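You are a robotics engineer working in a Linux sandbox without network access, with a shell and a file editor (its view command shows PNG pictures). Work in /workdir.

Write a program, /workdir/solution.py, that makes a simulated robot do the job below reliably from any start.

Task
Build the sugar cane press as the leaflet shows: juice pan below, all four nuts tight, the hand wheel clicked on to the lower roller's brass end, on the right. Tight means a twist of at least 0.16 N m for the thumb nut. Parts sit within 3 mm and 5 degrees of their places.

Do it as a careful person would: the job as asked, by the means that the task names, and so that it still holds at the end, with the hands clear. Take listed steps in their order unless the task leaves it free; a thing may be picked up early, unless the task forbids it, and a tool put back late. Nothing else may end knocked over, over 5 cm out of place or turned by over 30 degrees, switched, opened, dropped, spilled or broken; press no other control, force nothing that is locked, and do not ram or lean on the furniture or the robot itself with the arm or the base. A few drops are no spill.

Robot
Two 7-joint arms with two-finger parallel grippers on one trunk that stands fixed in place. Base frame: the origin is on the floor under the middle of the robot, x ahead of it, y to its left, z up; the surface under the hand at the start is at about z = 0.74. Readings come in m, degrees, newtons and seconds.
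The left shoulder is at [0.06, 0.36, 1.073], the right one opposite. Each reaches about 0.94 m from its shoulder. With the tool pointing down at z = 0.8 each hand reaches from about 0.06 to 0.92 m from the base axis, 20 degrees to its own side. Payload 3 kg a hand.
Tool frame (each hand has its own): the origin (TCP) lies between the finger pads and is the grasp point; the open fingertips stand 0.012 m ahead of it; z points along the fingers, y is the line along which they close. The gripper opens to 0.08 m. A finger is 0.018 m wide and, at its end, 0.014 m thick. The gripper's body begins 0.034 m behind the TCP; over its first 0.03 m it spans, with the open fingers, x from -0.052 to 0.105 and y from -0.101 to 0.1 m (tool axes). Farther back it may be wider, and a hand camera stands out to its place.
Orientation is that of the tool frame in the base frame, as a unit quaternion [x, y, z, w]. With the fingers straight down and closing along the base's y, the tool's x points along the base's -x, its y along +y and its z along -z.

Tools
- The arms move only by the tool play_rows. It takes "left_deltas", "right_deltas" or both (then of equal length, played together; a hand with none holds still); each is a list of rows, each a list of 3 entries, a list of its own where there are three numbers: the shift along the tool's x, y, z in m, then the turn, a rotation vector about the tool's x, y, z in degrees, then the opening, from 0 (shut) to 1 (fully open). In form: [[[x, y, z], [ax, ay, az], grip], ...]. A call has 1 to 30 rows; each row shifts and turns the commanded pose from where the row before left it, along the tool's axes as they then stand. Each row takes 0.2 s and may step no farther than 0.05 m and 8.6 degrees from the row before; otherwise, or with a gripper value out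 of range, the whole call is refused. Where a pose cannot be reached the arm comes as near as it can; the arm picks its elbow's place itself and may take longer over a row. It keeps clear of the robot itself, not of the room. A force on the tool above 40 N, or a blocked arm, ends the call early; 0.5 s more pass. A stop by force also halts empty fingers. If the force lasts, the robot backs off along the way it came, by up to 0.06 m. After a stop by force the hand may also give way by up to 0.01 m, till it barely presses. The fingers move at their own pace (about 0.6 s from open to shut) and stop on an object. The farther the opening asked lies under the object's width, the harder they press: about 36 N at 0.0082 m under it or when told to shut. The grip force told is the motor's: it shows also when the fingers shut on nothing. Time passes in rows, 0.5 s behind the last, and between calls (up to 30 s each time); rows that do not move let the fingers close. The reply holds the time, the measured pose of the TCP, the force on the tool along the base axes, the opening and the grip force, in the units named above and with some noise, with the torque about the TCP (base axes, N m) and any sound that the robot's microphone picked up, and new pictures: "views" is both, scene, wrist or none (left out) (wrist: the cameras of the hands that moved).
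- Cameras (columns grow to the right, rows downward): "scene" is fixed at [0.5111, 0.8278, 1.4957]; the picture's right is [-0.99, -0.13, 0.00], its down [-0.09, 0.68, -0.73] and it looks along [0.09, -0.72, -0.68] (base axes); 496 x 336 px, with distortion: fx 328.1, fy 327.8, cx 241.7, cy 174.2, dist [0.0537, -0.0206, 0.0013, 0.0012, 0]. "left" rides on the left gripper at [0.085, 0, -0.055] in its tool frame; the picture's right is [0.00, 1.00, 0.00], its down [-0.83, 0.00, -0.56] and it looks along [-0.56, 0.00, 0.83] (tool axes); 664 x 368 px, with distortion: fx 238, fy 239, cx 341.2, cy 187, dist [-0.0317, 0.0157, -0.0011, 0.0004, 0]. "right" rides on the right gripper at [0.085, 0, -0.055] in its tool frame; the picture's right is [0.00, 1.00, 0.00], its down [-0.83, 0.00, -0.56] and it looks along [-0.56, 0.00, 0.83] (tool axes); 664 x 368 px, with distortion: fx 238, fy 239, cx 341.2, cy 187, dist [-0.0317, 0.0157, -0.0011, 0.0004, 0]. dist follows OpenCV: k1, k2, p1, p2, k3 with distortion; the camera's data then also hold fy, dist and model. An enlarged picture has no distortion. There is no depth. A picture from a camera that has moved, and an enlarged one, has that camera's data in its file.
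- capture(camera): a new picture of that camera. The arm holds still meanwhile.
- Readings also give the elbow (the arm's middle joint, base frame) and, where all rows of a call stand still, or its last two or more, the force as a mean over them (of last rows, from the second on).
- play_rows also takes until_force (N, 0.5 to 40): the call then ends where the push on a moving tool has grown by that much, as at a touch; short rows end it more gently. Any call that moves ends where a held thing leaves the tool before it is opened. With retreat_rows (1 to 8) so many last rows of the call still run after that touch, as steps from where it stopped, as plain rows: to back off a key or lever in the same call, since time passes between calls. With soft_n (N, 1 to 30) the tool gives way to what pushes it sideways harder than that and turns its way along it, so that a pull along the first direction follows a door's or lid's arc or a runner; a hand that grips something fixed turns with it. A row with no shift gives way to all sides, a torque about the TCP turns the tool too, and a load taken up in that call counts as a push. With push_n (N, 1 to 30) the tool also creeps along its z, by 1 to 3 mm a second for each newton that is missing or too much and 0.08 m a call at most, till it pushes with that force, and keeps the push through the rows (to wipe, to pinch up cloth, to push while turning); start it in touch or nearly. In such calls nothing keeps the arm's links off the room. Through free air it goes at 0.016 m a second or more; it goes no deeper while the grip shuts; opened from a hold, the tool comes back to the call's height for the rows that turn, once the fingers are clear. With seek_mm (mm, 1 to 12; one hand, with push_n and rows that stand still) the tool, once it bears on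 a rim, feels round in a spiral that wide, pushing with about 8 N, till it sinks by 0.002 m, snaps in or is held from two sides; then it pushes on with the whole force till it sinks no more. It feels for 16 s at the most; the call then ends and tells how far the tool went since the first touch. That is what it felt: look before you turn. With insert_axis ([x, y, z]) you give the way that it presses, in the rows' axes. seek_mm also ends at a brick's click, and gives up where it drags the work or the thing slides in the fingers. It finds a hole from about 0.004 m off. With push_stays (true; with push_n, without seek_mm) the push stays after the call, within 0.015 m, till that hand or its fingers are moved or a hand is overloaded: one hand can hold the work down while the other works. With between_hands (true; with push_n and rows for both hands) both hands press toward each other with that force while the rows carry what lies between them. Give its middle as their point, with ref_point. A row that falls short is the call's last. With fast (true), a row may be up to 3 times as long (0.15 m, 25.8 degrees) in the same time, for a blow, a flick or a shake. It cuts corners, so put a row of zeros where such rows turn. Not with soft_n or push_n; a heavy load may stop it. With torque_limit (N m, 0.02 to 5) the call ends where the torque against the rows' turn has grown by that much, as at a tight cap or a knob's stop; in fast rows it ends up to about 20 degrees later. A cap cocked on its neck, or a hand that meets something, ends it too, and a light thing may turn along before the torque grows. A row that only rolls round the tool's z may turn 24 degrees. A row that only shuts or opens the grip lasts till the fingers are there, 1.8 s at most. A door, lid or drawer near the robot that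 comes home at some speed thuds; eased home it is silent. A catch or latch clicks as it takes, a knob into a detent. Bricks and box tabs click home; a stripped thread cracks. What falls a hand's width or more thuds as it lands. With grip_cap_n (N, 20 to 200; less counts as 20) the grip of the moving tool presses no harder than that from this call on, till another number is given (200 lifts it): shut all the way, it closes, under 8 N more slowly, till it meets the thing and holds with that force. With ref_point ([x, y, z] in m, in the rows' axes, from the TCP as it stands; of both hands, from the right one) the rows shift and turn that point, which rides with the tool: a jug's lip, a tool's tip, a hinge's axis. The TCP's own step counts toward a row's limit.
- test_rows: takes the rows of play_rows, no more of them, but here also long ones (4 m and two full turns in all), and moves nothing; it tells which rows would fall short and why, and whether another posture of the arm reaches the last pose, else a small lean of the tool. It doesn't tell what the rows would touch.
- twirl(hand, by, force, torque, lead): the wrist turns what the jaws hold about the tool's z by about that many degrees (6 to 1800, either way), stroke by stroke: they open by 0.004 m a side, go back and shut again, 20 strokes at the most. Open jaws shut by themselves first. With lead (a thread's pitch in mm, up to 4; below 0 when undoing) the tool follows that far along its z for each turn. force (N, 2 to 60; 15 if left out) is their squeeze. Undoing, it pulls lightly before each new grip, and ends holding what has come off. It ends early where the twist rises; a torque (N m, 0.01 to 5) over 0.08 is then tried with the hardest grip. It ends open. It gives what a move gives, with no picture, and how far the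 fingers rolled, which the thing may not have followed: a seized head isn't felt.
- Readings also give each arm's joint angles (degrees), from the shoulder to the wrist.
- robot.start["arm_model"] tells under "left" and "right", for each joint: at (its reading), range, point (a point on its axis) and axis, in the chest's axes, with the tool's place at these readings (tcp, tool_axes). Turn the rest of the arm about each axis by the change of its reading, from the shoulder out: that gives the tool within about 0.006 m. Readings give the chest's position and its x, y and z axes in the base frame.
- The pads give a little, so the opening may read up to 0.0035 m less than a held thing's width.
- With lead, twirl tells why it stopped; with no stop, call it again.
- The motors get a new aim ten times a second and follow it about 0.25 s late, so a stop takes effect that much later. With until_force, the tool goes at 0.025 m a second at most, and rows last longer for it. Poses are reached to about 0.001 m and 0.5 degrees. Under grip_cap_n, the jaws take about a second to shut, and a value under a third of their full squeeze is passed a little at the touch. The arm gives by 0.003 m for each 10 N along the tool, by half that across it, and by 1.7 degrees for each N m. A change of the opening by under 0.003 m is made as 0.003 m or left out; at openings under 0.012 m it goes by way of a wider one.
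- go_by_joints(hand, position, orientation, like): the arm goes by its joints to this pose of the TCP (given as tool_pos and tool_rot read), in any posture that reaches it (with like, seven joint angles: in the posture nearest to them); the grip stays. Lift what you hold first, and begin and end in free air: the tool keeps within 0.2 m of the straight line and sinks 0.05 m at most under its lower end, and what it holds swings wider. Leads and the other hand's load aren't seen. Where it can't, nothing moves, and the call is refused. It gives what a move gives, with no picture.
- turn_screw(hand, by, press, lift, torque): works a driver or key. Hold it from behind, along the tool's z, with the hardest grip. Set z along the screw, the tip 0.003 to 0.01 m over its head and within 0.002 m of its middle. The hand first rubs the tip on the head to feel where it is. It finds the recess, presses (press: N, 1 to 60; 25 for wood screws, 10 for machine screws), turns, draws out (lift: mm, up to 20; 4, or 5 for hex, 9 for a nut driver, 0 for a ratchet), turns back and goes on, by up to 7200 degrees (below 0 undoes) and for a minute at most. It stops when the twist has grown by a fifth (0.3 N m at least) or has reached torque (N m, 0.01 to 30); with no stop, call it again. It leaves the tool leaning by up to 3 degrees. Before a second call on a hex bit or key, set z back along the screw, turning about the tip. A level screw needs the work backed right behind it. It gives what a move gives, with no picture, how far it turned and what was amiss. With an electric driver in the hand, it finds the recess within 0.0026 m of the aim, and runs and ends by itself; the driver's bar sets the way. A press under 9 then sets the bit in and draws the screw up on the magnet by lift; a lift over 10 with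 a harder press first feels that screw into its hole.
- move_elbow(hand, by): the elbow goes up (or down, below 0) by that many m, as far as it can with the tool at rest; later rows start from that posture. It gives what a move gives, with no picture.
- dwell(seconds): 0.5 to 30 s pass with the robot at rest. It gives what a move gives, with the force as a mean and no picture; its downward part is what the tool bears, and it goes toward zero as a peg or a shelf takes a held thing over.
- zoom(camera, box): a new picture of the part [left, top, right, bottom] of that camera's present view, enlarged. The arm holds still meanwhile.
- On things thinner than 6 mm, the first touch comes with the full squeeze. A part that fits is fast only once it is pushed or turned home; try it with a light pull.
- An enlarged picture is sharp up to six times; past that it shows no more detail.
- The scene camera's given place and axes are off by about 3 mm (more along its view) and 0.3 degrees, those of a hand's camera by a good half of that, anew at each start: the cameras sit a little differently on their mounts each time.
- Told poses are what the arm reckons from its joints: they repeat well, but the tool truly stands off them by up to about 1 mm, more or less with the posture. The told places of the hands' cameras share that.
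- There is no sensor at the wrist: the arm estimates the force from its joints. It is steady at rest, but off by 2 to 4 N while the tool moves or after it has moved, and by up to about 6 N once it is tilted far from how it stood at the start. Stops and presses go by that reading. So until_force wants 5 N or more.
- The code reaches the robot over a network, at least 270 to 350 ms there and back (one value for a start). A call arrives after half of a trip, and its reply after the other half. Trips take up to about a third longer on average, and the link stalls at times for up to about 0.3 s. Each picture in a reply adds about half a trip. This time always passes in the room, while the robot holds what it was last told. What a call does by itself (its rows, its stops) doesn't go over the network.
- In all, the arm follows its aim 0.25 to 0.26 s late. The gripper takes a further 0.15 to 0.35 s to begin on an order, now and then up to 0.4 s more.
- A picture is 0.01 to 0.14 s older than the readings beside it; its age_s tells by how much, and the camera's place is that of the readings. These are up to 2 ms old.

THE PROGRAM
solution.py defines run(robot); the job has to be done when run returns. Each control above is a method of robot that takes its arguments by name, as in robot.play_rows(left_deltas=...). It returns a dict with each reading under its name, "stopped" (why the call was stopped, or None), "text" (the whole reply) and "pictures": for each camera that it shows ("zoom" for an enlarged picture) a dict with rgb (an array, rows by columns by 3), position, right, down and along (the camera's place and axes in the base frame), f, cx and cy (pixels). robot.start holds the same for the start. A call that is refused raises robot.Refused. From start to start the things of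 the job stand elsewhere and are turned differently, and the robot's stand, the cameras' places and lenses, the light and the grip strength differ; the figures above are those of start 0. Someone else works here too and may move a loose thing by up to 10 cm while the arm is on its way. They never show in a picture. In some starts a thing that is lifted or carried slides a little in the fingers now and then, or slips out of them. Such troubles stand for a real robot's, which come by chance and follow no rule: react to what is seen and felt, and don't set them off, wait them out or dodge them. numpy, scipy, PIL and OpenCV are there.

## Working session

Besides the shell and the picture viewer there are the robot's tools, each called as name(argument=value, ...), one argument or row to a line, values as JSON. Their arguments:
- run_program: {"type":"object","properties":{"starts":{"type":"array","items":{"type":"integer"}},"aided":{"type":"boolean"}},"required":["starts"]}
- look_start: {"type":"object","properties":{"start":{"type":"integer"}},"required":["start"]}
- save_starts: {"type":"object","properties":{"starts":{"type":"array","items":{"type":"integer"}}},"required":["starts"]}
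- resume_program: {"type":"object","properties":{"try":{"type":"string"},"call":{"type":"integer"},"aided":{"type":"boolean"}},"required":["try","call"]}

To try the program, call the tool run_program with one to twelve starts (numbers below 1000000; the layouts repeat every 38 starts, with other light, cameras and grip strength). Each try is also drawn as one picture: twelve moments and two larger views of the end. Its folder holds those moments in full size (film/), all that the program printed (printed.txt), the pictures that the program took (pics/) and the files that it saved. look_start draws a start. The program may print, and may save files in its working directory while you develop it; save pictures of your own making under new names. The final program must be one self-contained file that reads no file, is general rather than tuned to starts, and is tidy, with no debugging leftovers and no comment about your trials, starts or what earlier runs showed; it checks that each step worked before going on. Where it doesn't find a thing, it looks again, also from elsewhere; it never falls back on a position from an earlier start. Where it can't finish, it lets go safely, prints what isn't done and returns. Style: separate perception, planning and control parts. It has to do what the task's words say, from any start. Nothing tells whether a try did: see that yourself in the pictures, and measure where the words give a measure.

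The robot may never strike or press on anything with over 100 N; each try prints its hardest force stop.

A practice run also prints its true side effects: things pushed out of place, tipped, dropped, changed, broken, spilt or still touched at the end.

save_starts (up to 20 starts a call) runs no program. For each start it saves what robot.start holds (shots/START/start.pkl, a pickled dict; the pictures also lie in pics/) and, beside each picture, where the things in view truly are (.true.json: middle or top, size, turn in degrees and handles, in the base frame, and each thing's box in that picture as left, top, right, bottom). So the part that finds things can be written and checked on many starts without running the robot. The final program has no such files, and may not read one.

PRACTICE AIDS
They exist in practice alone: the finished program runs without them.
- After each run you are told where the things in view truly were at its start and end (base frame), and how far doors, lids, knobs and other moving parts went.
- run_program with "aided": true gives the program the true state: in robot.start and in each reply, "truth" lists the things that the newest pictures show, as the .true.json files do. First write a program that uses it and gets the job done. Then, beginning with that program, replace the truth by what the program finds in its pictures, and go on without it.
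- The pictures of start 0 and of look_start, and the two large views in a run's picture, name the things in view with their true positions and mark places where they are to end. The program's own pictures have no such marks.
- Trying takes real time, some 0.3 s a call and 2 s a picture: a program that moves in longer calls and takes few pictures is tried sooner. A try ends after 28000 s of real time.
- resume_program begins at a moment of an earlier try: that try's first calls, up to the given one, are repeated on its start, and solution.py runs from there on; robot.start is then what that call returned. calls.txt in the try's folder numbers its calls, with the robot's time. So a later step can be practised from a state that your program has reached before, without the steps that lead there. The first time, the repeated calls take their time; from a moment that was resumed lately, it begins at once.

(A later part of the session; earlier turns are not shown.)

```bash
cd /workdir; cat src/f_job.py; cat dev/hooks.py dev/build.sh dev/resume.sh
```

```text
# ============================================================================
# The job
# ============================================================================

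ATTEMPTS = 8


class Job:
    def __init__(self, robot):
        chest = shift(*robot.start["chest position"])
        chest[:3, :3] = np.array(robot.start["chest axes"]).T
        arms = {side: Arm(model, chest) for side, model in robot.start["arm_model"].items()}
        self.hands = {side: Hand(robot, side, arm) for side, arm in arms.items()}
        self.scene = Scene()
        self.planner = Planner(arms, self.scene)
        self.busy = None
        self.leaflet = None

    # ---- Getting about ----

    def go(self, hand, pose, *without):
        if not hand.travel(pose, self.scene.room(*without)):
            raise Trouble(f"no free way for the {hand.side} hand")

    def park(self, hand):
        side = np.sign(hand.arm.shoulder[1])
        self.go(hand, placed(pointing(-side * 45), hand.arm.shoulder + (0.33, side * 0.15, 0.02)))

    def use(self, side):
        """Gives the table to one hand; the other waits out of its way."""
        if self.busy != side:
            self.park(self.hands["left" if side == "right" else "right"])
            self.busy = side
        return self.hands[side]

    def go_to_any(self, hand, poses):
        """Goes to the first of the poses that is easy to get to; tells whether there was one."""
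        room = self.scene.room()
        for pose in poses:
            posture = hand.arm.reach_afresh(pose)
            if (posture and hand.arm.strain(posture) < 1.2 and room.hand_gap(pose, hand.width) > 0.02
                    and hand.travel(pose, room)):
                return True
        return False

    # ---- Getting to know the table ----

    def find_frame(self):
        for side, x, y in (("left", 0.66, 0.08), ("right", 0.66, -0.10), ("left", 0.55, 0.35), ("right", 0.55, -0.35)):
            hand = self.use(side)
            finds = search(hand.view(), [FRAME]) if self.go_to_any(hand, viewpoints((x, y, TABLE), 0.47)) else []
            if finds:
                pose = max(finds, key=lambda find: find.sureness).pose
                self.scene.frame = pose if pose[0, 0] > 0 else pose @ turn(Z, 180)
                self.scene.fixed.append(carry_balls(self.scene.frame, FRAME.balls))
                return
        raise Trouble("the press frame is not in sight")

    def calibrate(self, hand):
        """Fits the camera's seat and the frame's pose to close views of the empty frame."""
        frame, views = self.scene.frame, []
        outline = carry(frame, np.vstack([corners for corners, _ in FRAME.solids]))
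        side = np.sign(hand.arm.shoulder[1])
        for headings, tilts, height in (((180, 170 * -side), (38, 25), 0.187), ((-90 * side, -120 * side), (5, 20), 0.12),
                                        ((0, 40 * side, -40 * side), (20, 5, -10), 0.12)):
            target = carry(frame, (0, 0, height))
            if self.go_to_any(hand, viewpoints(target, 0.36 - height, tilts, headings, 4)):
                hand.rest()
                views.append(hand.view(outline))
        reaches = (0.006, 0.003, 0.0015, 0.001)
        result = fit(views, FRAME.solids, frame, (0.004, 0.004, 0.001, 0.1, 0.1, 1), reaches,
                     camera_freedom=(0.0015,) * 3 + (0.2,) * 3)
        if result.score < 0.35:
            raise Trouble("the frame does not match its pictures")
        hand.correction, hand.frame = result.correction, result.pose
        self.scene.frame = result.pose

    def overview(self, hand, headings=HEADINGS):
        """Wide views of this hand's half of the table."""
        side = np.sign(hand.arm.shoulder[1])
        for x, y in ((0.03, 0.10), (-0.05, 0.33)):
            if self.go_to_any(hand, viewpoints(carry(self.scene.frame, (x, side * y, 0)), 0.41, headings=headings)):
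                yield hand.view()

    def survey(self):
        self.find_frame()
        views = []
        for side in (self.busy, "left" if self.busy == "right" else "right"):
            hand = self.use(side)
            self.calibrate(hand)
            views += self.overview(hand)
        self.leaflet = locate_leaflet(views, self.scene.frame)
        if self.leaflet is not None:
            self.scene.fixed.append(carry_balls(self.leaflet, LEAFLET.balls))
            self.scene.wall = self.leaflet[0, 3] + 0.19
        for view in views:
            self.take_stock(view)
        known = self.scene.fixed[1:] + [thing.balls() for thing in self.scene.things]
        self.scene.ground, strangers = read_ground(views, self.scene.frame, known)
        self.scene.fixed.append(strangers)

    def take_stock(self, view):
        """Brings the list of loose parts up to date; the leaflet's drawings and the press itself are left out."""
        scene = self.scene
        if self.leaflet is not None:
            view.hide(carry(self.leaflet, LEAFLET.solids[0][0]), 0.004)
        for thing in scene.things:
            for corners, _ in thing.kind.solids if thing.seated else ():
                view.hide(carry(thing.pose, corners), 0.004)
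        scene.things = [thing for thing in scene.things if thing.seated or not is_gone(view, thing)]
        kinds = [kind for kind in LOOSE_KINDS if sum(thing.seated for thing in scene.things if thing.kind is kind) < kind.count]
        scene.add([thing for thing in search(view, kinds) for x, y, _ in [carry(inverse(scene.frame), thing.position)]
                   if -0.33 < x < 0.25 and abs(y) < 0.6 and (abs(x) > 0.088 or abs(y) > 0.085)])

    def look_for_missing(self):
        """Looks over the table, from other sides too, till every part is accounted for."""
        for headings in (HEADINGS, HEADINGS[::-1], HEADINGS[5:]):
            for side in (self.busy, "left" if self.busy == "right" else "right"):
                for view in self.overview(self.use(side), headings) if self.scene.missing() else ():
                    self.take_stock(view)
                    if not self.scene.missing():
                        return

    # ---- Taking a part and putting it down ----

    def take(self, transfer):
        """Looks at the part from close by, grips it and lifts it."""
        hand, thing = self.use(transfer.side), transfer.thing
        kind, width = thing.kind, HANDLING[thing.kind].width
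        hand.opening = width + JAW_ROOM
        self.go(hand, moved(transfer.take.tool, Z * HOVER))
        view = hand.view()
        seen = confirm(view, kind, thing.pose)
        if not seen or distance(seen.pose, thing.pose) > 0.012 or swing(seen.pose, thing.pose) > 6:
            self.scene.things.remove(thing)
            self.take_stock(view)
            raise Trouble(f"the {kind.name} is not where it was")
        tool = seen.pose @ inverse(thing.pose) @ transfer.take.tool
        thing.pose = seen.pose
        hand.move(moved(tool, Z * 0.045))
        self.planner.failed.append((hand.side, transfer.take.tool))
        if hand.feel(tool):
            raise Trouble(f"the hand touched something on its way to the {kind.name}")
        hand.set_opening(0)
        self.scene.things.remove(thing)
        if abs(hand.width - width) > 0.004:
            raise Trouble(f"the fingers missed the {kind.name}")
        hand.load = transfer.load
        hand.move(moved(hand.aim, Z * HOVER), stride=0.02)
        self.check_hold(hand)
        self.planner.failed.pop()
        return hand

    def check_hold(self, hand):
        kind = hand.load.kind
        if hand.width < 0.5 * HANDLING[kind].width:
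            hand.load = None
            raise Trouble(f"the {kind.name} slipped out of the fingers")

    def inspect_load(self, hand):
        """Finds from a picture how the part really lies in the fingers."""
        self.check_hold(hand)
        load = hand.load
        if load.kind is PAN or load.kind in ROLLERS:
            return
        view = hand.view(carry(hand.pose @ load.pose, np.vstack([corners for corners, _ in load.kind.solids])))
        result = fit([view], load.kind.solids, view.tool @ load.pose, (0.003, 0.0005, 0.003, 0.5, 4, 0.2),
                     (0.006, 0.003, 0.0015, 0.001), axes=view.tool[:3, :3])
        load.pose = inverse(view.tool) @ result.pose

    def let_go(self, hand, way_out, seated):
        thing = Thing(hand.load.kind, hand.pose @ hand.load.pose, seated=seated)
        hand.set_opening(hand.width + RELEASE_ROOM + 0.001)
        hand.load = None
        self.scene.things.append(thing)
        hand.move(moved(hand.aim, way_out))
        return thing

    def put_down(self, hand, pose):
        """Sets the held part on the table at a pose."""
        self.go(hand, moved(pose @ inverse(hand.load.pose), Z * HOVER))
        self.inspect_load(hand)
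        tool = pose @ inverse(hand.load.pose)
        hand.move(moved(tool, Z * 0.015))
        hand.feel(moved(tool, -Z * 0.004))
        self.let_go(hand, Z * HOVER, seated=False).pose = pose

    # ---- Seating ----

    def line_up(self, hand, transfer):
        """Carries the part to where it goes in; gives the tool pose that seats it."""
        self.go(hand, moved(transfer.put.tool, HANDLING[hand.load.kind].entry))
        self.inspect_load(hand)
        return hand.frame @ inverse(self.scene.frame) @ transfer.put.part @ inverse(hand.load.pose)

    def lower(self, hand, tool, gate, offsets, short=0.0):
        """Lowers the part toward its seat. Where it lands on the gate, that high over the seat, it tries beside."""
        for offset in offsets:
            aim = moved(tool, offset)
            hand.move(moved(aim, Z * max(hand.aim[2, 3] - tool[2, 3], gate + 0.006)), moved(aim, Z * (gate + 0.006)))
            hand.feel(moved(aim, Z * (short or -0.006)))
            self.check_hold(hand)
            if hand.pose[2, 3] - tool[2, 3] < (short + gate) / 2:
                return
            hand.move(placed(hand.aim, hand.aim[:3, 3] * (1, 1, 0) + Z * (tool[2, 3] + gate + 0.006)), stride=0.015)
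        raise Trouble(f"the {hand.load.kind.name} does not go down to its seat")

    def seat_by_lowering(self, hand, transfer):
        kind = hand.load.kind
        handling, tool = HANDLING[kind], self.line_up(hand, transfer)
        if kind in BEARINGS:
            gate, step = handling.entry[2] - 0.018, 0.0009
            offsets = [step * np.array(way) for way in ((0, 0, 0), (0, 0, 0), X, -X, Y, -Y)]
        else:
            gate = PEDESTAL_TOP - PLATE_TOP if kind is PAN else ROLLER_RADIUS
            offsets = [Y * across for across in (0, 0.002, -0.002, 0.004, -0.004)]
        self.lower(hand, tool, gate, offsets, transfer.put.short)
        self.let_go(hand, handling.entry, seated=True).pose = transfer.put.part

    def seat_nut(self, hand, transfer):
        tool = self.line_up(hand, transfer)
        gate = STUD_TOP - CLAMP_TOP
        hand.move(moved(tool, Z * (gate + 0.006)))
        hand.feel(moved(tool, Z * (gate - 0.006)), stride=0.002)

    def install(self, kind, seat):
        for _ in range(ATTEMPTS):
            try:
                self.look_for_missing()
                transfer = self.planner.seating(kind, seat, self.busy)
                if transfer:
                    hand = self.take(transfer)
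                    (self.seat_nut if kind is NUT else self.seat_by_lowering)(hand, transfer)
                    return
                detour = self.planner.detour(kind, seat)
                if not detour:
                    raise Trouble(f"there is no way to get a {kind.name} to its seat")
                self.put_down(self.take(detour), detour.put.part)
            except Trouble as trouble:
                print(f"Trying again: {trouble}.")
                raise


# ======================= DEV HOOKS =======================
import pickle, base64, time, copy
np.set_printoptions(precision=4, suppress=True, linewidth=200)
def P6(pose): return f"{np.round(pose[:3,3]*1e3,1)}mm {np.round(rotation_vector(pose),2)}deg"
def draw(view, solids, pose, name):
    im = view.rgb.copy()
    for V, *_ in solids:
        h = cv2.convexHull(np.clip(view.project(carry(pose, V))[0], -2e4, 2e4).astype(np.float32))
        cv2.polylines(im, [np.round(h * 16).astype(np.int32)], True, (255, 0, 255), 1, cv2.LINE_AA, 4)
    cv2.imwrite(name + '.jpg', im[..., ::-1])
_vi = View.__init__
def _view_init(self, picture, *a):
    _vi(self, picture, *a); self.rgb = picture['rgb']; self.args = a; self.n = Spy.n
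View.__init__ = _view_init
class Spy:
    n = 0
    def __init__(s, robot): s.robot = robot; s.start = robot.start; s.log = open('log.txt', 'a'); s.truth = {}; s.last = None
    def __getattr__(s, name):
        f = getattr(s.robot, name)
        def call(**k):
            r = f(**k); s.last = r
            Spy.n += 1
            if name in ('test_rows', 'zoom') and 'short' not in r['text']: return r
            h = 'left' if ('left_deltas' in k or 'left' in (k.get('hand'), k.get('camera'))) else 'right'
            opts = {a: b for a, b in k.items() if 'deltas' not in a}
            extra = {a: b for a, b in r.items() if not a.startswith(('left_', 'right_', 'chest')) and a not in ('text', 'pictures', 'truth', 'clock', 'stopped') and 'joints allow' not in a}
            print(Spy.n, r.get('clock'), name, h, len(k.get(h + '_deltas', [])), opts, r.get(h + '_tool_pos'), 'F', r.get(h + '_force'), 'M', r.get(h + '_moment'), 'w', r.get(h + '_grip_width'), r.get(h + '_grip_force'),
                  'J', r.get(h + '_joint angles'), r.get('stopped') or '', extra or '', file=s.log, flush=True)
            return r
        return call
KINDS = {k.name: k for k in LOOSE_KINDS}
def dump(job, name):
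    st = dict(frame=job.scene.frame, wall=job.scene.wall, fixed=[np.float32(f) for f in job.scene.fixed], ground=np.float32(job.scene.ground), busy=job.busy, leaflet=job.leaflet, n=Spy.n,
              things=[(t.kind.name, t.pose, t.sureness, t.seated) for t in job.scene.things], stands={k.name: np.float32(b) for k, b in job.scene.stands.items()}, arms=job.planner.arms and {s: a.__dict__ for s, a in job.planner.arms.items()},
              hands={s: {**{k: v for k, v in h.__dict__.items() if k not in ('robot', 'arm', 'load', 'lens')}, 'lens': {k: v for k, v in h.lens.items() if k != 'rgb'},
                         'load': h.load and (h.load.kind.name, h.load.pose)} for s, h in job.hands.items()})
    pickle.dump(st, open(f'state_{Spy.n:03d}_{name}.pkl', 'wb'))
def revive(robot, st):
    job = Job.__new__(Job); job.scene = sc = Scene(); arms = {}
    for s, d in st['arms'].items(): arms[s] = Arm.__new__(Arm); arms[s].__dict__.update(d)
    sc.frame, sc.wall, sc.fixed, sc.ground = st['frame'], st['wall'], [np.float64(f) for f in st['fixed']], np.float64(st['ground'])
    sc.things = [Thing(KINDS[k], *a) for k, *a in st['things']]; sc.stands = {KINDS[k]: np.float64(b) for k, b in st['stands'].items()}
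    job.planner = Planner(arms, sc); job.busy, job.leaflet = st['busy'], st['leaflet']; job.hands = {}; Spy.n = st['n']
    for s, d in st['hands'].items():
        h = job.hands[s] = Hand.__new__(Hand); h.__dict__.update(d); h.robot, h.arm = robot, arms[s]
        h.lens = {**d['lens'], 'rgb': np.zeros((368, 664, 3), np.uint8)}
        h.load = d['load'] and Load(KINDS[d['load'][0]], d['load'][1])
    return job
def say(*a): print(Spy.n, *a); print('#', *a, file=open('log.txt', 'a'))
def note(*a): print('#', Spy.n, *a, file=open('log.txt', 'a'))
def wrapm(cls, name, after=None, before=None):
    f = getattr(cls, name) if isinstance(cls, type) else cls[name]
    def g(*a, **k):
        b = before(*a, **k) if before else None
        r = f(*a, **k)
        if after: after(r, b, *a, **k)
        return r
    if isinstance(cls, type): setattr(cls, name, g)
    else: cls[name] = g
LAST = {}
def watch(job):
    def after_fit(r, b, views, solids, *a, **k): LAST['fit'] = (views, solids, r)
    wrapm(globals(), 'fit', after_fit)
    def after_inspect(r, old, job, hand):
        if hand.load.kind is PAN or hand.load.kind in ROLLERS: return
        v, solids, res = LAST['fit']; draw(v[0], solids, res.pose, f'held_{Spy.n:03d}')
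        d = placed(hand.load.pose @ inverse(old), hand.load.pose[:3, 3] - old[:3, 3])
        note('held', hand.load.kind.name, P6(d), {k: round(x, 2) for k, x in res.agreement.items()}, hand.width)
    wrapm(Job, 'inspect_load', after_inspect, lambda job, hand: hand.load.pose.copy())
    def after_cal(r, b, job, hand): note('cal', hand.side, P6(hand.correction), P6(hand.frame), LAST['fit'][2].agreement)
    wrapm(Job, 'calibrate', after_cal)
    def after_survey(r, b, job):
        note('survey', [(t.kind.name[:3], *np.round(t.position[:2], 3).tolist(), round(float(t.sureness), 2)) for t in job.scene.things], 'leaflet', job.leaflet is not None and P6(job.leaflet)); dump(job, 'survey')
    wrapm(Job, 'survey', after_survey)
    wrapm(Job, 'install', lambda r, b, job, kind, seat: (note('installed', kind.name, 'cpu', round(time.process_time())), dump(job, kind.name[:3])))
    wrapm(Job, 'take', before=lambda job, t: note('take', t.side, t.thing.kind.name, t.thing.position, 'to', t.put.part[:3, 3], round(t.take.cost, 1), round(t.put.cost, 1)))
    wrapm(Job, 'lower', lambda r, b, job, hand, tool, *a: note('lowered', hand.load.kind.name, np.round((hand.pose - tool)[:3, 3] * 1e3, 1)))
def tr(r, name='thumb nut', near=None):
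    return [(t['centre'], t['yaw'], t['tilt']) for t in r.get('truth', []) if t['name'] == name and (near is None or np.linalg.norm(np.subtract(t['centre'], near)) < 0.04)]
def extra(r): return {a: b for a, b in r.items() if not a.startswith(('left_', 'right_', 'chest')) and a not in ('text', 'pictures', 'truth')}
def state(hand, tag, ref=None):
    say(tag, 'pos', np.round((hand.pose[:3, 3] - (0 if ref is None else ref)) * 1e3, 1), 'F', hand.force, 'M', hand.robot.last.get(hand.side + '_moment'), 'w', hand.width, 'J7', hand.joints[6], extra(hand.robot.last))
#!/bin/bash
# build.sh [extra dev file]: src -> solution.py
cd /workdir; cat src/[a-z]_*.py > dev/lib.py; cat src/[a-z]_*.py "$@" > solution.py
#!/bin/bash
# resume.sh state.pkl  < body of run(robot) using job, robot
cd /workdir
{ cat dev/hooks.py; python - "$1" <<'PY'
import sys,base64,zlib
print("import zlib\nSTATE="+repr(base64.b64encode(zlib.compress(open(sys.argv[1],'rb').read())).decode()))
print("def run(robot):\n    robot=Spy(robot); job=revive(robot,pickle.loads(zlib.decompress(base64.b64decode(STATE)))); watch(job)\n    L,R=job.hands['left'],job.hands['right']")
PY
sed 's/^/    /'; } > /tmp/y.py
dev/build.sh /tmp/y.py; python -c "import solution"; ls -la solution.py
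```

```bash
cd /workdir; cat src/d_planning.py
```

```text
# ============================================================================
# Planning
# ============================================================================

TRAVEL_MARGIN = 0.010   # room kept round the hand on its way
WORK_MARGIN = 0.003     # room kept round it where it takes or seats a part
WRIST_BEND = 14         # a straighter wrist than this swings about
GOOD_ENOUGH = 1.5       # the cost of a transfer that leaves nothing to wish for
HOVER = 0.075           # height from which a part is looked at and taken


def pointing(heading, tilt=0.0):
    """The tool pointing down. At heading 180 its camera is on the far side, and a tilt leans it back."""
    return turn(Z, heading) @ turn(Y, tilt + 180)


def lean_and_heading(pose):
    """Splits an orientation into a lean from straight down (a rotation vector) and a heading."""
    axis = np.cross(-Z, pose[:3, 2])
    lean = axis / (np.linalg.norm(axis) + 1e-12) * angle_between(-Z, pose[:3, 2])
    return lean, bearing_of(-(turn(lean, -1) @ pose)[:3, 0])


def glide(start, end, stride=0.04, sweep=8.0):
    """Poses along the straight line from start to end, two to a stride; start is left out."""
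    (first_lean, first_heading), (last_lean, last_heading) = lean_and_heading(start), lean_and_heading(end)
    spin = wrap(last_heading - first_heading)
    count = 2 * int(1 + max(distance(start, end) / stride, np.hypot(spin, np.linalg.norm(last_lean - first_lean)) / sweep))
    return [placed(turn(first_lean + (last_lean - first_lean) * part) @ pointing(first_heading + spin * part),
                   start[:3, 3] + (end[:3, 3] - start[:3, 3]) * part) for part in np.arange(1, count + 1) / count]


# ---- The arms ------------------------------------------------------------------

@dataclass
class Posture:
    joints: np.ndarray
    tool: np.ndarray
    points: np.ndarray   # a point on each joint's axis
    axes: np.ndarray


class Arm:
    """The joint model of one arm, kept clear of its limits and of a straight elbow."""

    def __init__(self, model, chest):
        self.home = np.array(model["at"])
        self.low, self.high = (np.array(model["range"]) + (8, -8)).T
        self.low[3] = 42
        self.points = carry(chest, model["point"])
        self.axes = np.array(model["axis"]) @ chest[:3, :3].T
        self.tool = shift(*model["tcp"])
        self.tool[:3, :3] = Rotation.from_matrix(np.array(model["tool_axes"]).T).as_matrix()
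        self.tool = chest @ self.tool
        self.shoulder = self.points[0]

    def posture(self, joints):
        rotation, offset, points, axes = np.eye(3), np.zeros(3), [], []
        for point, axis, angle in zip(self.points, self.axes, np.radians(joints - self.home)):
            points.append(rotation @ point + offset)
            axes.append(rotation @ axis)
            rotation = rotation @ cv2.Rodrigues(axis * angle)[0]
            offset = points[-1] - rotation @ point
        tool = shift(*offset)
        tool[:3, :3] = rotation
        return Posture(joints, tool @ self.tool, np.array(points), np.array(axes))

    def reach(self, pose, joints, rounds=8):
        """The posture near these joints that puts the tool at the pose, or None."""
        for _ in range(rounds):
            posture = self.posture(joints)
            miss = np.concatenate([pose[:3, 3] - posture.tool[:3, 3],
                                   0.3 * cv2.Rodrigues(pose[:3, :3] @ posture.tool[:3, :3].T)[0][:, 0]])
            if np.linalg.norm(miss) < 0.0006:
                return posture if np.all((joints > self.low) & (joints < self.high)) else None
            effect = np.vstack([np.cross(posture.axes, posture.tool[:3, 3] - posture.points).T, 0.3 * posture.axes.T])
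            step = np.degrees(effect.T @ np.linalg.solve(effect @ effect.T + 2e-5 * np.eye(6), miss))
            joints = joints + step * min(1.0, 15 / np.abs(step).max())
            joints[3] = max(joints[3], self.low[3] - 5)
        return None

    def may_reach(self, pose):
        """A quick test of whether the wrist would lie within the arm's length."""
        return np.linalg.norm(carry(pose, (0, 0, -FLANGE)) - self.shoulder) < 0.81

    def reach_afresh(self, pose):
        """The same from an easy posture turned toward the pose; for a leaning tool, also with the forearm rolled."""
        found, toward = [], bearing_of(pose[:3, 3] - self.shoulder)
        for swivel, roll, bend in ((0, 0, 65), (20, -100, 40), (-20, 100, 40)):
            joints = np.array([(toward - swivel) * self.axes[0, 2], 20, swivel * self.axes[0, 2], 105, roll * self.axes[0, 2], bend, -45])
            easy = self.posture(joints)
            across = (inverse(easy.tool) @ pose)[:2, :2]
            spin = np.degrees(np.arctan2(across[1, 0] - across[0, 1], across[0, 0] + across[1, 1]))
            joints[6] = np.clip(joints[6] + spin * np.sign(easy.axes[6] @ easy.tool[:3, 2]), self.low[6], self.high[6])
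            found += filter(None, [self.reach(pose, joints, rounds=25)])
            if angle_between(-Z, pose[:3, 2]) < 28 or (found and found[-1].joints[5] > 20):
                break
        return min(found, key=self.strain, default=None)

    def strain(self, posture):
        """Grows as the posture nears a joint's limit or the wrist lies straight."""
        slack = np.minimum(posture.joints - self.low, self.high - posture.joints)
        return float(np.sum(np.clip(1 - slack / 25, 0, 1)) + np.clip(1 - posture.joints[5] / 25, 0, 1.5))


# ---- What is in the way --------------------------------------------------------

def box_gap(balls, limits):
    """The least distance from the balls to any of the boxes."""
    limits = np.asarray(limits)
    outside = np.maximum(np.maximum(limits[..., 0] - balls[:, None, :3], balls[:, None, :3] - limits[..., 1]), 0)
    return (np.sqrt((outside ** 2).sum(axis=2)).min(axis=1) - balls[:, 3]).min(initial=1.0)


def rod_gap(balls, start, end, radius):
    line, offsets = np.subtract(end, start), balls[:, :3] - start
    along = np.clip(offsets @ line / (line @ line), 0, 1)
    return (np.linalg.norm(offsets - along[:, None] * line, axis=1) - balls[:, 3]).min(initial=1.0) - radius


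@functools.lru_cache(maxsize=64)
def hand_shape(opening):
    """The boxes round the hand, and the corners of those round its body and round its fingers."""
    fingers = finger_boxes(opening)
    body, tips = (np.vstack([box(*limits) for limits in boxes]) for boxes in (HAND_BOXES, fingers))
    camera = np.vstack([box(*((at - radius, at + radius) for at in end)) for *ends, radius in HAND_RODS[:1] for end in ends])
    return np.array(HAND_BOXES + fingers), np.vstack([body, camera]), tips


@dataclass
class Load:
    """A part in the fingers."""
    kind: Kind
    pose: np.ndarray   # in tool axes


class Room:
    """Measures the gaps between a hand and the things, the table and the wall."""

    def __init__(self, balls, wall):
        self.balls, self.wall = balls, wall
        self.tree = cKDTree(balls[:, :3])

    def near(self, pose, centre, radius):
        """The balls round a point, in the axes of the pose."""
        return carry_balls(inverse(pose), self.balls[self.tree.query_ball_point(carry(pose, centre), radius)])

    def hand_gap(self, tool, opening):
        """The least gap round the hand; gaps over 0.03 are not told apart."""
        boxes, body, tips = hand_shape(opening)
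        balls = self.near(tool, (0, 0, -0.11), 0.20)
        balls = balls[(balls[:, 2] < 0.045) & (np.abs(balls[:, 0] - 0.03) < 0.115) & (np.abs(balls[:, 1]) < 0.135)]
        body, tips = carry(tool, body), carry(tool, tips)
        gap = min(0.03, body[:, 2].min() - TABLE, (tips[:, 2].min() - TABLE) * 2.5, self.wall - body[:, 0].max())
        return min(gap, box_gap(balls, boxes), *(rod_gap(balls, *limits) for limits in HAND_RODS)) if len(balls) else gap

    def wrist_gap(self, posture):
        elbow, wrist, flange = posture.points[3], posture.points[4], carry(posture.tool, (0, 0, -FLANGE))
        motor = 0.045 * posture.axes[5]
        rods = (wrist, flange, 0.056), (wrist - motor, wrist + motor, 0.056), (wrist, elbow, 0.075)
        balls = self.near(np.eye(4), wrist, 0.3)
        return min(*(rod_gap(balls, *limits) for limits in rods), wrist[2] - 0.08 - TABLE, self.wall - wrist[0] - 0.07)

    def part_gap(self, kind, pose):
        """The gap round the box that encloses a part; the table is left out."""
        centres, radii = kind.balls[:, :3], kind.balls[:, 3:]
        limits = np.column_stack([(centres - radii).min(axis=0), (centres + radii).max(axis=0)])
        return box_gap(self.near(pose, (0, 0, 0), np.abs(limits).max() * 1.5 + 0.03), [limits])

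    def load_gap(self, tool, load):
        pose = tool @ load.pose
        balls = carry_balls(pose, load.kind.balls)
        return min(self.part_gap(load.kind, pose), (balls[:, 2] - balls[:, 3]).min() - TABLE)


def follow(arm, room, joints, poses, opening, margin, load, least_bend):
    """The last posture of a way through the poses, or None where one is blocked or out of reach."""
    for pose in poses[::-1]:
        if room.hand_gap(pose, opening) < margin or (load and room.load_gap(pose, load) < margin):
            return None
    posture = None
    for pose in poses:
        posture = arm.reach(pose, joints)
        if (posture is None or np.abs(posture.joints - joints).max() > 20 or posture.joints[5] < least_bend
                or room.wrist_gap(posture) < margin):
            return None
        joints = posture.joints
    return posture


def routes(arm, room, joints, start, end, opening, load=None):
    """Free ways from start to end, the low and direct ones first, each as (poses, last posture).

    A way may rise first, may bow toward the shoulder and may stand the tool upright in its middle.
    """
    margin = min(TRAVEL_MARGIN, *(0.7 * room.hand_gap(pose, opening) for pose in (start, end)),
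                 *(0.7 * room.load_gap(pose, load) for pose in (start, end) if load))
    goal = arm.reach_afresh(end)
    if goal is None:
        return
    (first_lean, first_heading), (last_lean, last_heading) = lean_and_heading(start), lean_and_heading(end)
    spin = wrap(last_heading - first_heading)
    if abs(joints[6] + spin * np.sign(goal.axes[6, 2]) - goal.joints[6]) > 180:
        spin -= 360 * np.sign(spin)
    least_bend = min(WRIST_BEND, joints[5] - 3, goal.joints[5] - 3)
    rises = [0.0] + list(np.arange(max(start[2, 3], end[2, 3]), TABLE + 0.42, 0.035))
    for height, bow, kept in itertools.product(rises, (0, 0.07, 0.16), (1, 0.5, 0)):
        first, last = (moved(pose, Z * max(height - pose[2, 3], 0)) for pose in (start, end))
        corners = [start, first, last, end]
        for part in (2 / 3, 1 / 3):
            place = first[:3, 3] + (last - first)[:3, 3] * part
            inward = (arm.shoulder - place) * (1, 1, 0)
            lean = turn(first_lean + (last_lean - first_lean) * part, kept)
            corners.insert(2, placed(lean @ pointing(first_heading + spin * part), place + inward / np.linalg.norm(inward) * bow))
        legs = [glide(a, b) for a, b in zip(corners, corners[1:])]
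        rise, sink = (leg + leg[-1:] * 2 if distance(a, b) else [] for leg, a, b in ((legs[0], start, first), (legs[4], last, end)))
        poses = rise + legs[1] + legs[2] + legs[3] + [last] * 2 * bool(sink) + sink[:-2]
        posture = follow(arm, room, joints, poses, opening, margin, load, least_bend)
        if posture is not None:
            yield poses, posture


HEADINGS = (180, 150, -150, 120, -120, 90, -90, 45, -45, 0)


def viewpoints(point, span, tilts=(24, 10, 38, 0), headings=HEADINGS, above=10):
    """Tool poses from which the camera sees a point from that far, so many degrees above the picture's middle."""
    for tilt, heading in itertools.product(tilts, headings):
        tool = pointing(heading, tilt)
        camera = tool @ CAMERA @ turn(X, above)
        yield placed(tool, point - span * camera[:3, 2] - camera[:3, 3])


# ---- Ways to hold a part, and its places in the press --------------------------

@dataclass
class Grip:
    pose: np.ndarray     # of the tool, in the part's axes
    awkwardness: float
    seats: bool = True   # whether it is good for seating, or only for moving the part about


@dataclass
class Handling:
    width: float         # of what the fingers close on
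    grips: list
    symmetries: list     # turns of the part that change nothing
    seats: list          # its places, in the frame's axes
    entry: np.ndarray    # from a seat to where the part is lined up with it
    short: float = 0.0   # how far before its seat the hand may let go

    def __post_init__(self):
        self.grips.sort(key=lambda grip: grip.awkwardness)


def both_ways(*sizes):
    return sorted({sign * size for size in sizes for sign in SIDES}, key=abs)


def bearing_handling(height, level, depth, short):
    """Fingers on the long faces. Where the studs keep the hand out, the bearing slides the last bit down them."""
    grips = [Grip(shift(along, 0, height / 2 - depth) @ pointing(180, tilt), abs(tilt) / 60 + abs(along) * 12 + 0.4 * (tilt < 0),
                  seats=tilt > -15)   # the camera has to look down on the holes
             for along in both_ways(0, 0.017, 0.034) for tilt in both_ways(0, 12, 25, 40, 55)]
    seats = [shift(0, side * STUD_Y, level + height / 2) for side in SIDES]
    return Handling(0.020, grips, [np.eye(4), turn(Z, 180)], seats, Z * (STUD_TOP - level + 0.018), short)


def roller_handling(level, ends):
    grips = [Grip(shift(0, -side * along, height) @ pointing(side * 90, tilt), abs(tilt) / 30 + along * 40 + height * 100)
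             for along in (0.003, 0.02) for height in (0.002, 0.007) for side in SIDES for tilt in both_ways(0, 18)]
    symmetries = [turn(Z, end) @ turn(Y, roll) for end in ends for roll in both_ways(0, 6, 12, 18, 26)]
    return Handling(2 * ROLLER_RADIUS, grips, symmetries, [shift(z=level)], Z * (STUD_TOP - level + 0.034))


def pan_handling():
    """A pinch on an end wall or on a side wall."""
    pinch = PAN_HEIGHT / 2 - 0.008
    grips = [Grip(shift(0.001 - PAN_X, along, pinch) @ pointing(side * 90, tilt), abs(tilt) / 60 + abs(along) * 10)
             for side in SIDES for along in both_ways(0, 0.024) for tilt in both_ways(0, 15, 30)]
    grips += [Grip(shift(along, side * (PAN_Y - 0.001), pinch) @ pointing(180, tilt), 0.5 + abs(tilt) / 60)
              for side in SIDES for along in both_ways(0, 0.058) for tilt in both_ways(0, 20, 40)]
    return Handling(0.002, grips, [np.eye(4), turn(Z, 180)], [shift(z=PLATE_TOP + PAN_HEIGHT / 2)], Z * 0.19)


def nut_handling():
    grips = [Grip(shift(z=0.0145 + min(abs(tilt), 10) * 0.0004 - NUT_HEIGHT / 2) @ pointing(0, tilt), abs(tilt) / 3,
                  seats=abs(tilt) <= 10) for tilt in both_ways(0, 5, 10, 22, 35, 50)]
    seats = [shift(end * STUD_X, side * STUD_Y, CLAMP_TOP + NUT_HEIGHT / 2) for end in SIDES[::-1] for side in SIDES]
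    return Handling(2 * NUT_RADIUS, grips, [turn(Z, angle) for angle in range(0, 360, 15)],
                    seats, Z * (STUD_TOP - CLAMP_TOP + 0.022))


def wheel_handling():
    grips = [Grip(shift(z=RIM + 0.004) @ pointing(heading), 0) for heading in (180, 0)]
    return Handling(2 * RIM_TUBE, grips, [turn(Y, angle) for angle in range(-80, 50, 10)],
                    [shift(0, -SHOULDER - HUB_FACE, LOWER_AXIS)], -Y * 0.032, short=0.004)


HANDLING = {
    PAN: pan_handling(),
    BOTTOM: bearing_handling(BOTTOM_HEIGHT, PEDESTAL_TOP, 0.0045, 0.064),
    DRIVE_ROLLER: roller_handling(LOWER_AXIS, (0,)),
    SPACER: bearing_handling(SPACER_HEIGHT, LOWER_AXIS, 0.006, 0.020),
    PLAIN_ROLLER: roller_handling(UPPER_AXIS, (0, 180)),
    CLAMP: bearing_handling(CLAMP_HEIGHT, UPPER_AXIS, 0.004, 0.012),
    NUT: nut_handling(),
    WHEEL: wheel_handling(),
}
JAW_ROOM, RELEASE_ROOM = 0.012, 0.006


# ---- Choosing what to do --------------------------------------------------------

class Scene:
    """What is known of the table."""

    def __init__(self):
        self.frame = None
        self.wall = 2.0
        self.fixed = [np.array([[0.0, 0, 0, 0]])]   # balls round all that stays where it is
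        self.stands = {}                            # balls round the wheel's holder and the rollers' rest
        self.things = []
        self.ground = np.zeros((0, 3))              # middles of patches of bare table

    def loose(self, kind=None):
        return [thing for thing in self.things if not thing.seated and kind in (None, thing.kind)]

    def room(self, *without):
        parts = [thing.balls() for thing in self.things if thing not in without]
        return Room(np.vstack(self.fixed + list(self.stands.values()) + parts), self.wall)

    def missing(self):
        return [kind for kind in LOOSE_KINDS if sum(thing.kind is kind for thing in self.things) < kind.count]

    def add(self, finds):
        """Takes in new finds. Of two in one place, or of too many of a kind, the surer ones stay."""
        things = [thing for thing in self.things if thing.seated]
        for thing in sorted(self.loose() + finds, key=lambda thing: -thing.sureness):
            wanted = sum(other.kind is thing.kind for other in things) < thing.kind.count
            if wanted and not any(distance(thing.pose, other.pose) < 0.45 * (thing.kind.size + other.kind.size)
                                  for other in things if not other.seated):
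                things.append(thing)
                if thing.kind in STANDS and abs(thing.position[2] - TABLE - thing.kind.rests[0][2, 3]) < 0.002:
                    self.stands[thing.kind] = carry_balls(thing.pose, STANDS[thing.kind])
        self.things = things


@dataclass
class Stance:
    """A hand on a part, with a measure of how awkward that is."""
    side: str
    cost: float
    part: np.ndarray
    tool: np.ndarray
    short: float     # how far before that pose the hand has to stop
    outer: Posture   # the arm's posture before it goes in


@dataclass
class Transfer:
    thing: Thing
    take: Stance
    put: Stance
    cost: float

    @property
    def side(self):
        return self.take.side

    @property
    def load(self):
        return Load(self.thing.kind, inverse(self.take.tool) @ self.take.part)


def way_in(room, tool, opening, entry, most_short):
    """How far before its pose the hand must stop on its way in (or None), and the least gap till there."""
    length = np.linalg.norm(entry)
    near = np.arange(0, most_short + 0.001, 0.004)
    gap, short = 1.0, None
    for left in np.concatenate([np.linspace(near[-1], length, 5)[1:], near[::-1]]):
        here = room.hand_gap(moved(tool, entry * left / length), opening)
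        if here < WORK_MARGIN:
            break
        gap, short = min(gap, here), left if left <= near[-1] else None
    return short, gap


class Planner:
    """Chooses the hand, the grip and, where a part can't go straight to its seat, a detour."""

    def __init__(self, arms, scene):
        self.arms, self.scene = arms, scene
        self.failed = []   # (side, tool pose) of takes that went wrong

    def stances(self, room, parts, grip, opening, entry, most_short=0.0):
        """The workable ways to have a grip on a part at any of some poses, the easiest first."""
        found = []
        for part in parts:
            tool = part @ grip.pose
            lean = angle_between(-Z, tool[:3, 2])
            arms = {side: arm for side, arm in self.arms.items() if lean < 80 and arm.may_reach(tool)}
            short, gap = way_in(room, tool, opening, entry, most_short) if arms else (None, 0.0)
            for side, arm in arms.items() if short is not None else ():
                inner = arm.reach_afresh(moved(tool, entry * short / np.linalg.norm(entry)))
                outer = inner and arm.reach(moved(tool, entry), inner.joints, rounds=15)
                if outer and min(room.wrist_gap(inner), room.wrist_gap(outer)) > 0.006:
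                    cost = max(arm.strain(inner), arm.strain(outer)) + lean / 60 + 0.005 / gap + short * 20
                    cost += sum(2.0 for other, pose in self.failed
                                if other == side and distance(pose, tool) < 0.01 and swing(pose, tool) < 10)
                    found.append(Stance(side, cost, part, tool, short, outer))
        return sorted(found, key=lambda stance: stance.cost)

    def table_stances(self, room, kind, pose, grip):
        handling = HANDLING[kind]
        return self.stances(room, [pose @ symmetry for symmetry in handling.symmetries], grip,
                            handling.width + JAW_ROOM, Z * HOVER)

    def seat_stances(self, room, kind, seat, grip):
        handling = HANDLING[kind]
        parts = [self.scene.frame @ seat @ symmetry for symmetry in handling.symmetries if grip.seats]
        return self.stances(room, parts, grip, handling.width + RELEASE_ROOM, handling.entry, handling.short)

    def best_transfer(self, thing, puts_for, busy_side=None, to_beat=np.inf):
        """The easiest way to take a part and bring it to one of the stances that a grip allows, or None."""
        room, handling, best = self.scene.room(thing), HANDLING[thing.kind], None
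        for grip in handling.grips:
            if 2 * grip.awkwardness + GOOD_ENOUGH > to_beat:
                break
            puts = puts_for(room, grip)
            takes = self.table_stances(room, thing.kind, thing.pose, grip) if puts else []
            options = [Transfer(thing, take, put, grip.awkwardness + take.cost + put.cost + 0.3 * (take.side != busy_side)
                                + abs(take.outer.joints[6] - put.outer.joints[6]) / 300)
                       for take in takes for put in puts if take.side == put.side]
            for option in sorted(options, key=lambda option: option.cost)[:3]:
                start, end = option.take.outer, option.put.outer
                if option.cost < to_beat and next(routes(self.arms[option.side], room, start.joints, start.tool, end.tool,
                                                         handling.width, option.load), None):
                    best, to_beat = option, option.cost
        return best

    def seating(self, kind, seat, busy_side=None):
        """A transfer that takes one of the loose parts of a kind straight to the seat, or None."""
        best = None
        for thing in self.scene.loose(kind):
            best = self.best_transfer(thing, lambda room, grip: self.seat_stances(room, kind, seat, grip),
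                                      busy_side, best.cost if best else np.inf) or best
        return best

    def free_spots(self, thing):
        """Poses on bare table, well clear of all else; those near the part and within both arms' reach come first."""
        kind, ground = thing.kind, self.scene.ground
        radius = np.linalg.norm(kind.balls[:, :2], axis=1).max()
        around = cKDTree(ground).query_ball_point(ground, radius, return_length=True)
        points = ground[around > 0.9 * np.pi * (radius / GROUND_STEP) ** 2]
        others = np.vstack([self.scene.room(thing).balls[:, :2], thing.position[:2]])
        clearance = cKDTree(others).query(points[:, :2])[0] - radius
        farthest = np.max([np.linalg.norm((points - arm.shoulder)[:, :2], axis=1) for arm in self.arms.values()], axis=0)
        merit = (np.minimum(clearance, 0.07) - 0.05 * np.linalg.norm(points - thing.position, axis=1)
                 - 0.2 * np.clip(farthest - 0.74, 0, 0.2))
        merit[(clearance < 0.012) | (np.linalg.norm(points - self.scene.frame[:3, 3], axis=1) < 0.15 + radius)] = -np.inf
        for _ in range(10):
            if not len(points) or merit.max() == -np.inf:
                return
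            point = points[np.argmax(merit)]
            merit[np.linalg.norm(points - point, axis=1) < 0.06] = -np.inf
            yield [shift(*point) @ turn(Z, heading) @ kind.rests[-1] for heading in ((0, 60, -60) if kind.period else (0,))]

    def relays(self, thing):
        """Transfers that take a part to free spots."""
        kind = thing.kind
        room = self.scene.room(thing)
        if kind is WHEEL or not any(self.table_stances(room, kind, thing.pose, grip) for grip in HANDLING[kind].grips):
            return
        for poses in self.free_spots(thing):
            transfer = self.best_transfer(thing, lambda room, grip: [
                stance for pose in poses for stance in self.table_stances(room, kind, pose, grip)])
            if transfer:
                yield transfer

    def blockers(self, kind, seat):
        """The loose parts that stand in the way of seating a part of this kind, fewest first."""
        loose, handling, groups = self.scene.loose(), HANDLING[kind], []
        bare = self.scene.room(*loose)
        rooms = {other: Room(other.balls(), bare.wall) for other in loose}
        for thing, grip in itertools.product(self.scene.loose(kind), handling.grips):
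            puts = self.seat_stances(bare, kind, seat, grip)
            for take, put in itertools.product(self.table_stances(bare, kind, thing.pose, grip)[:4] if puts else (), puts[:4]):
                tools = take.tool, moved(put.tool, Z * put.short)
                group = [other for other in loose if other is not thing and (
                    min(rooms[other].hand_gap(tool, handling.width + JAW_ROOM) for tool in tools) < WORK_MARGIN
                    or rooms[other].part_gap(kind, put.part) < 0.001)]
                groups += [(len(group), grip.awkwardness + take.cost + put.cost, group)] * (take.side == put.side)
        return list(dict.fromkeys(thing for *_, group in sorted(groups, key=lambda entry: entry[:2]) for thing in group))

    def detour(self, kind, seat):
        """A transfer that makes seating possible: the part itself goes to a free spot, or what is in its way."""
        blockers, fallback = self.blockers(kind, seat), None
        for thing in self.scene.loose(kind) + blockers[:3]:
            pose = thing.pose
            for transfer in itertools.islice(self.relays(thing), 4):
                thing.pose = transfer.put.part
                helps = self.seating(kind, seat)
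                thing.pose = pose
                if helps:
                    return transfer
                if thing in blockers and fallback is None:
                    fallback = transfer
        return fallback
```

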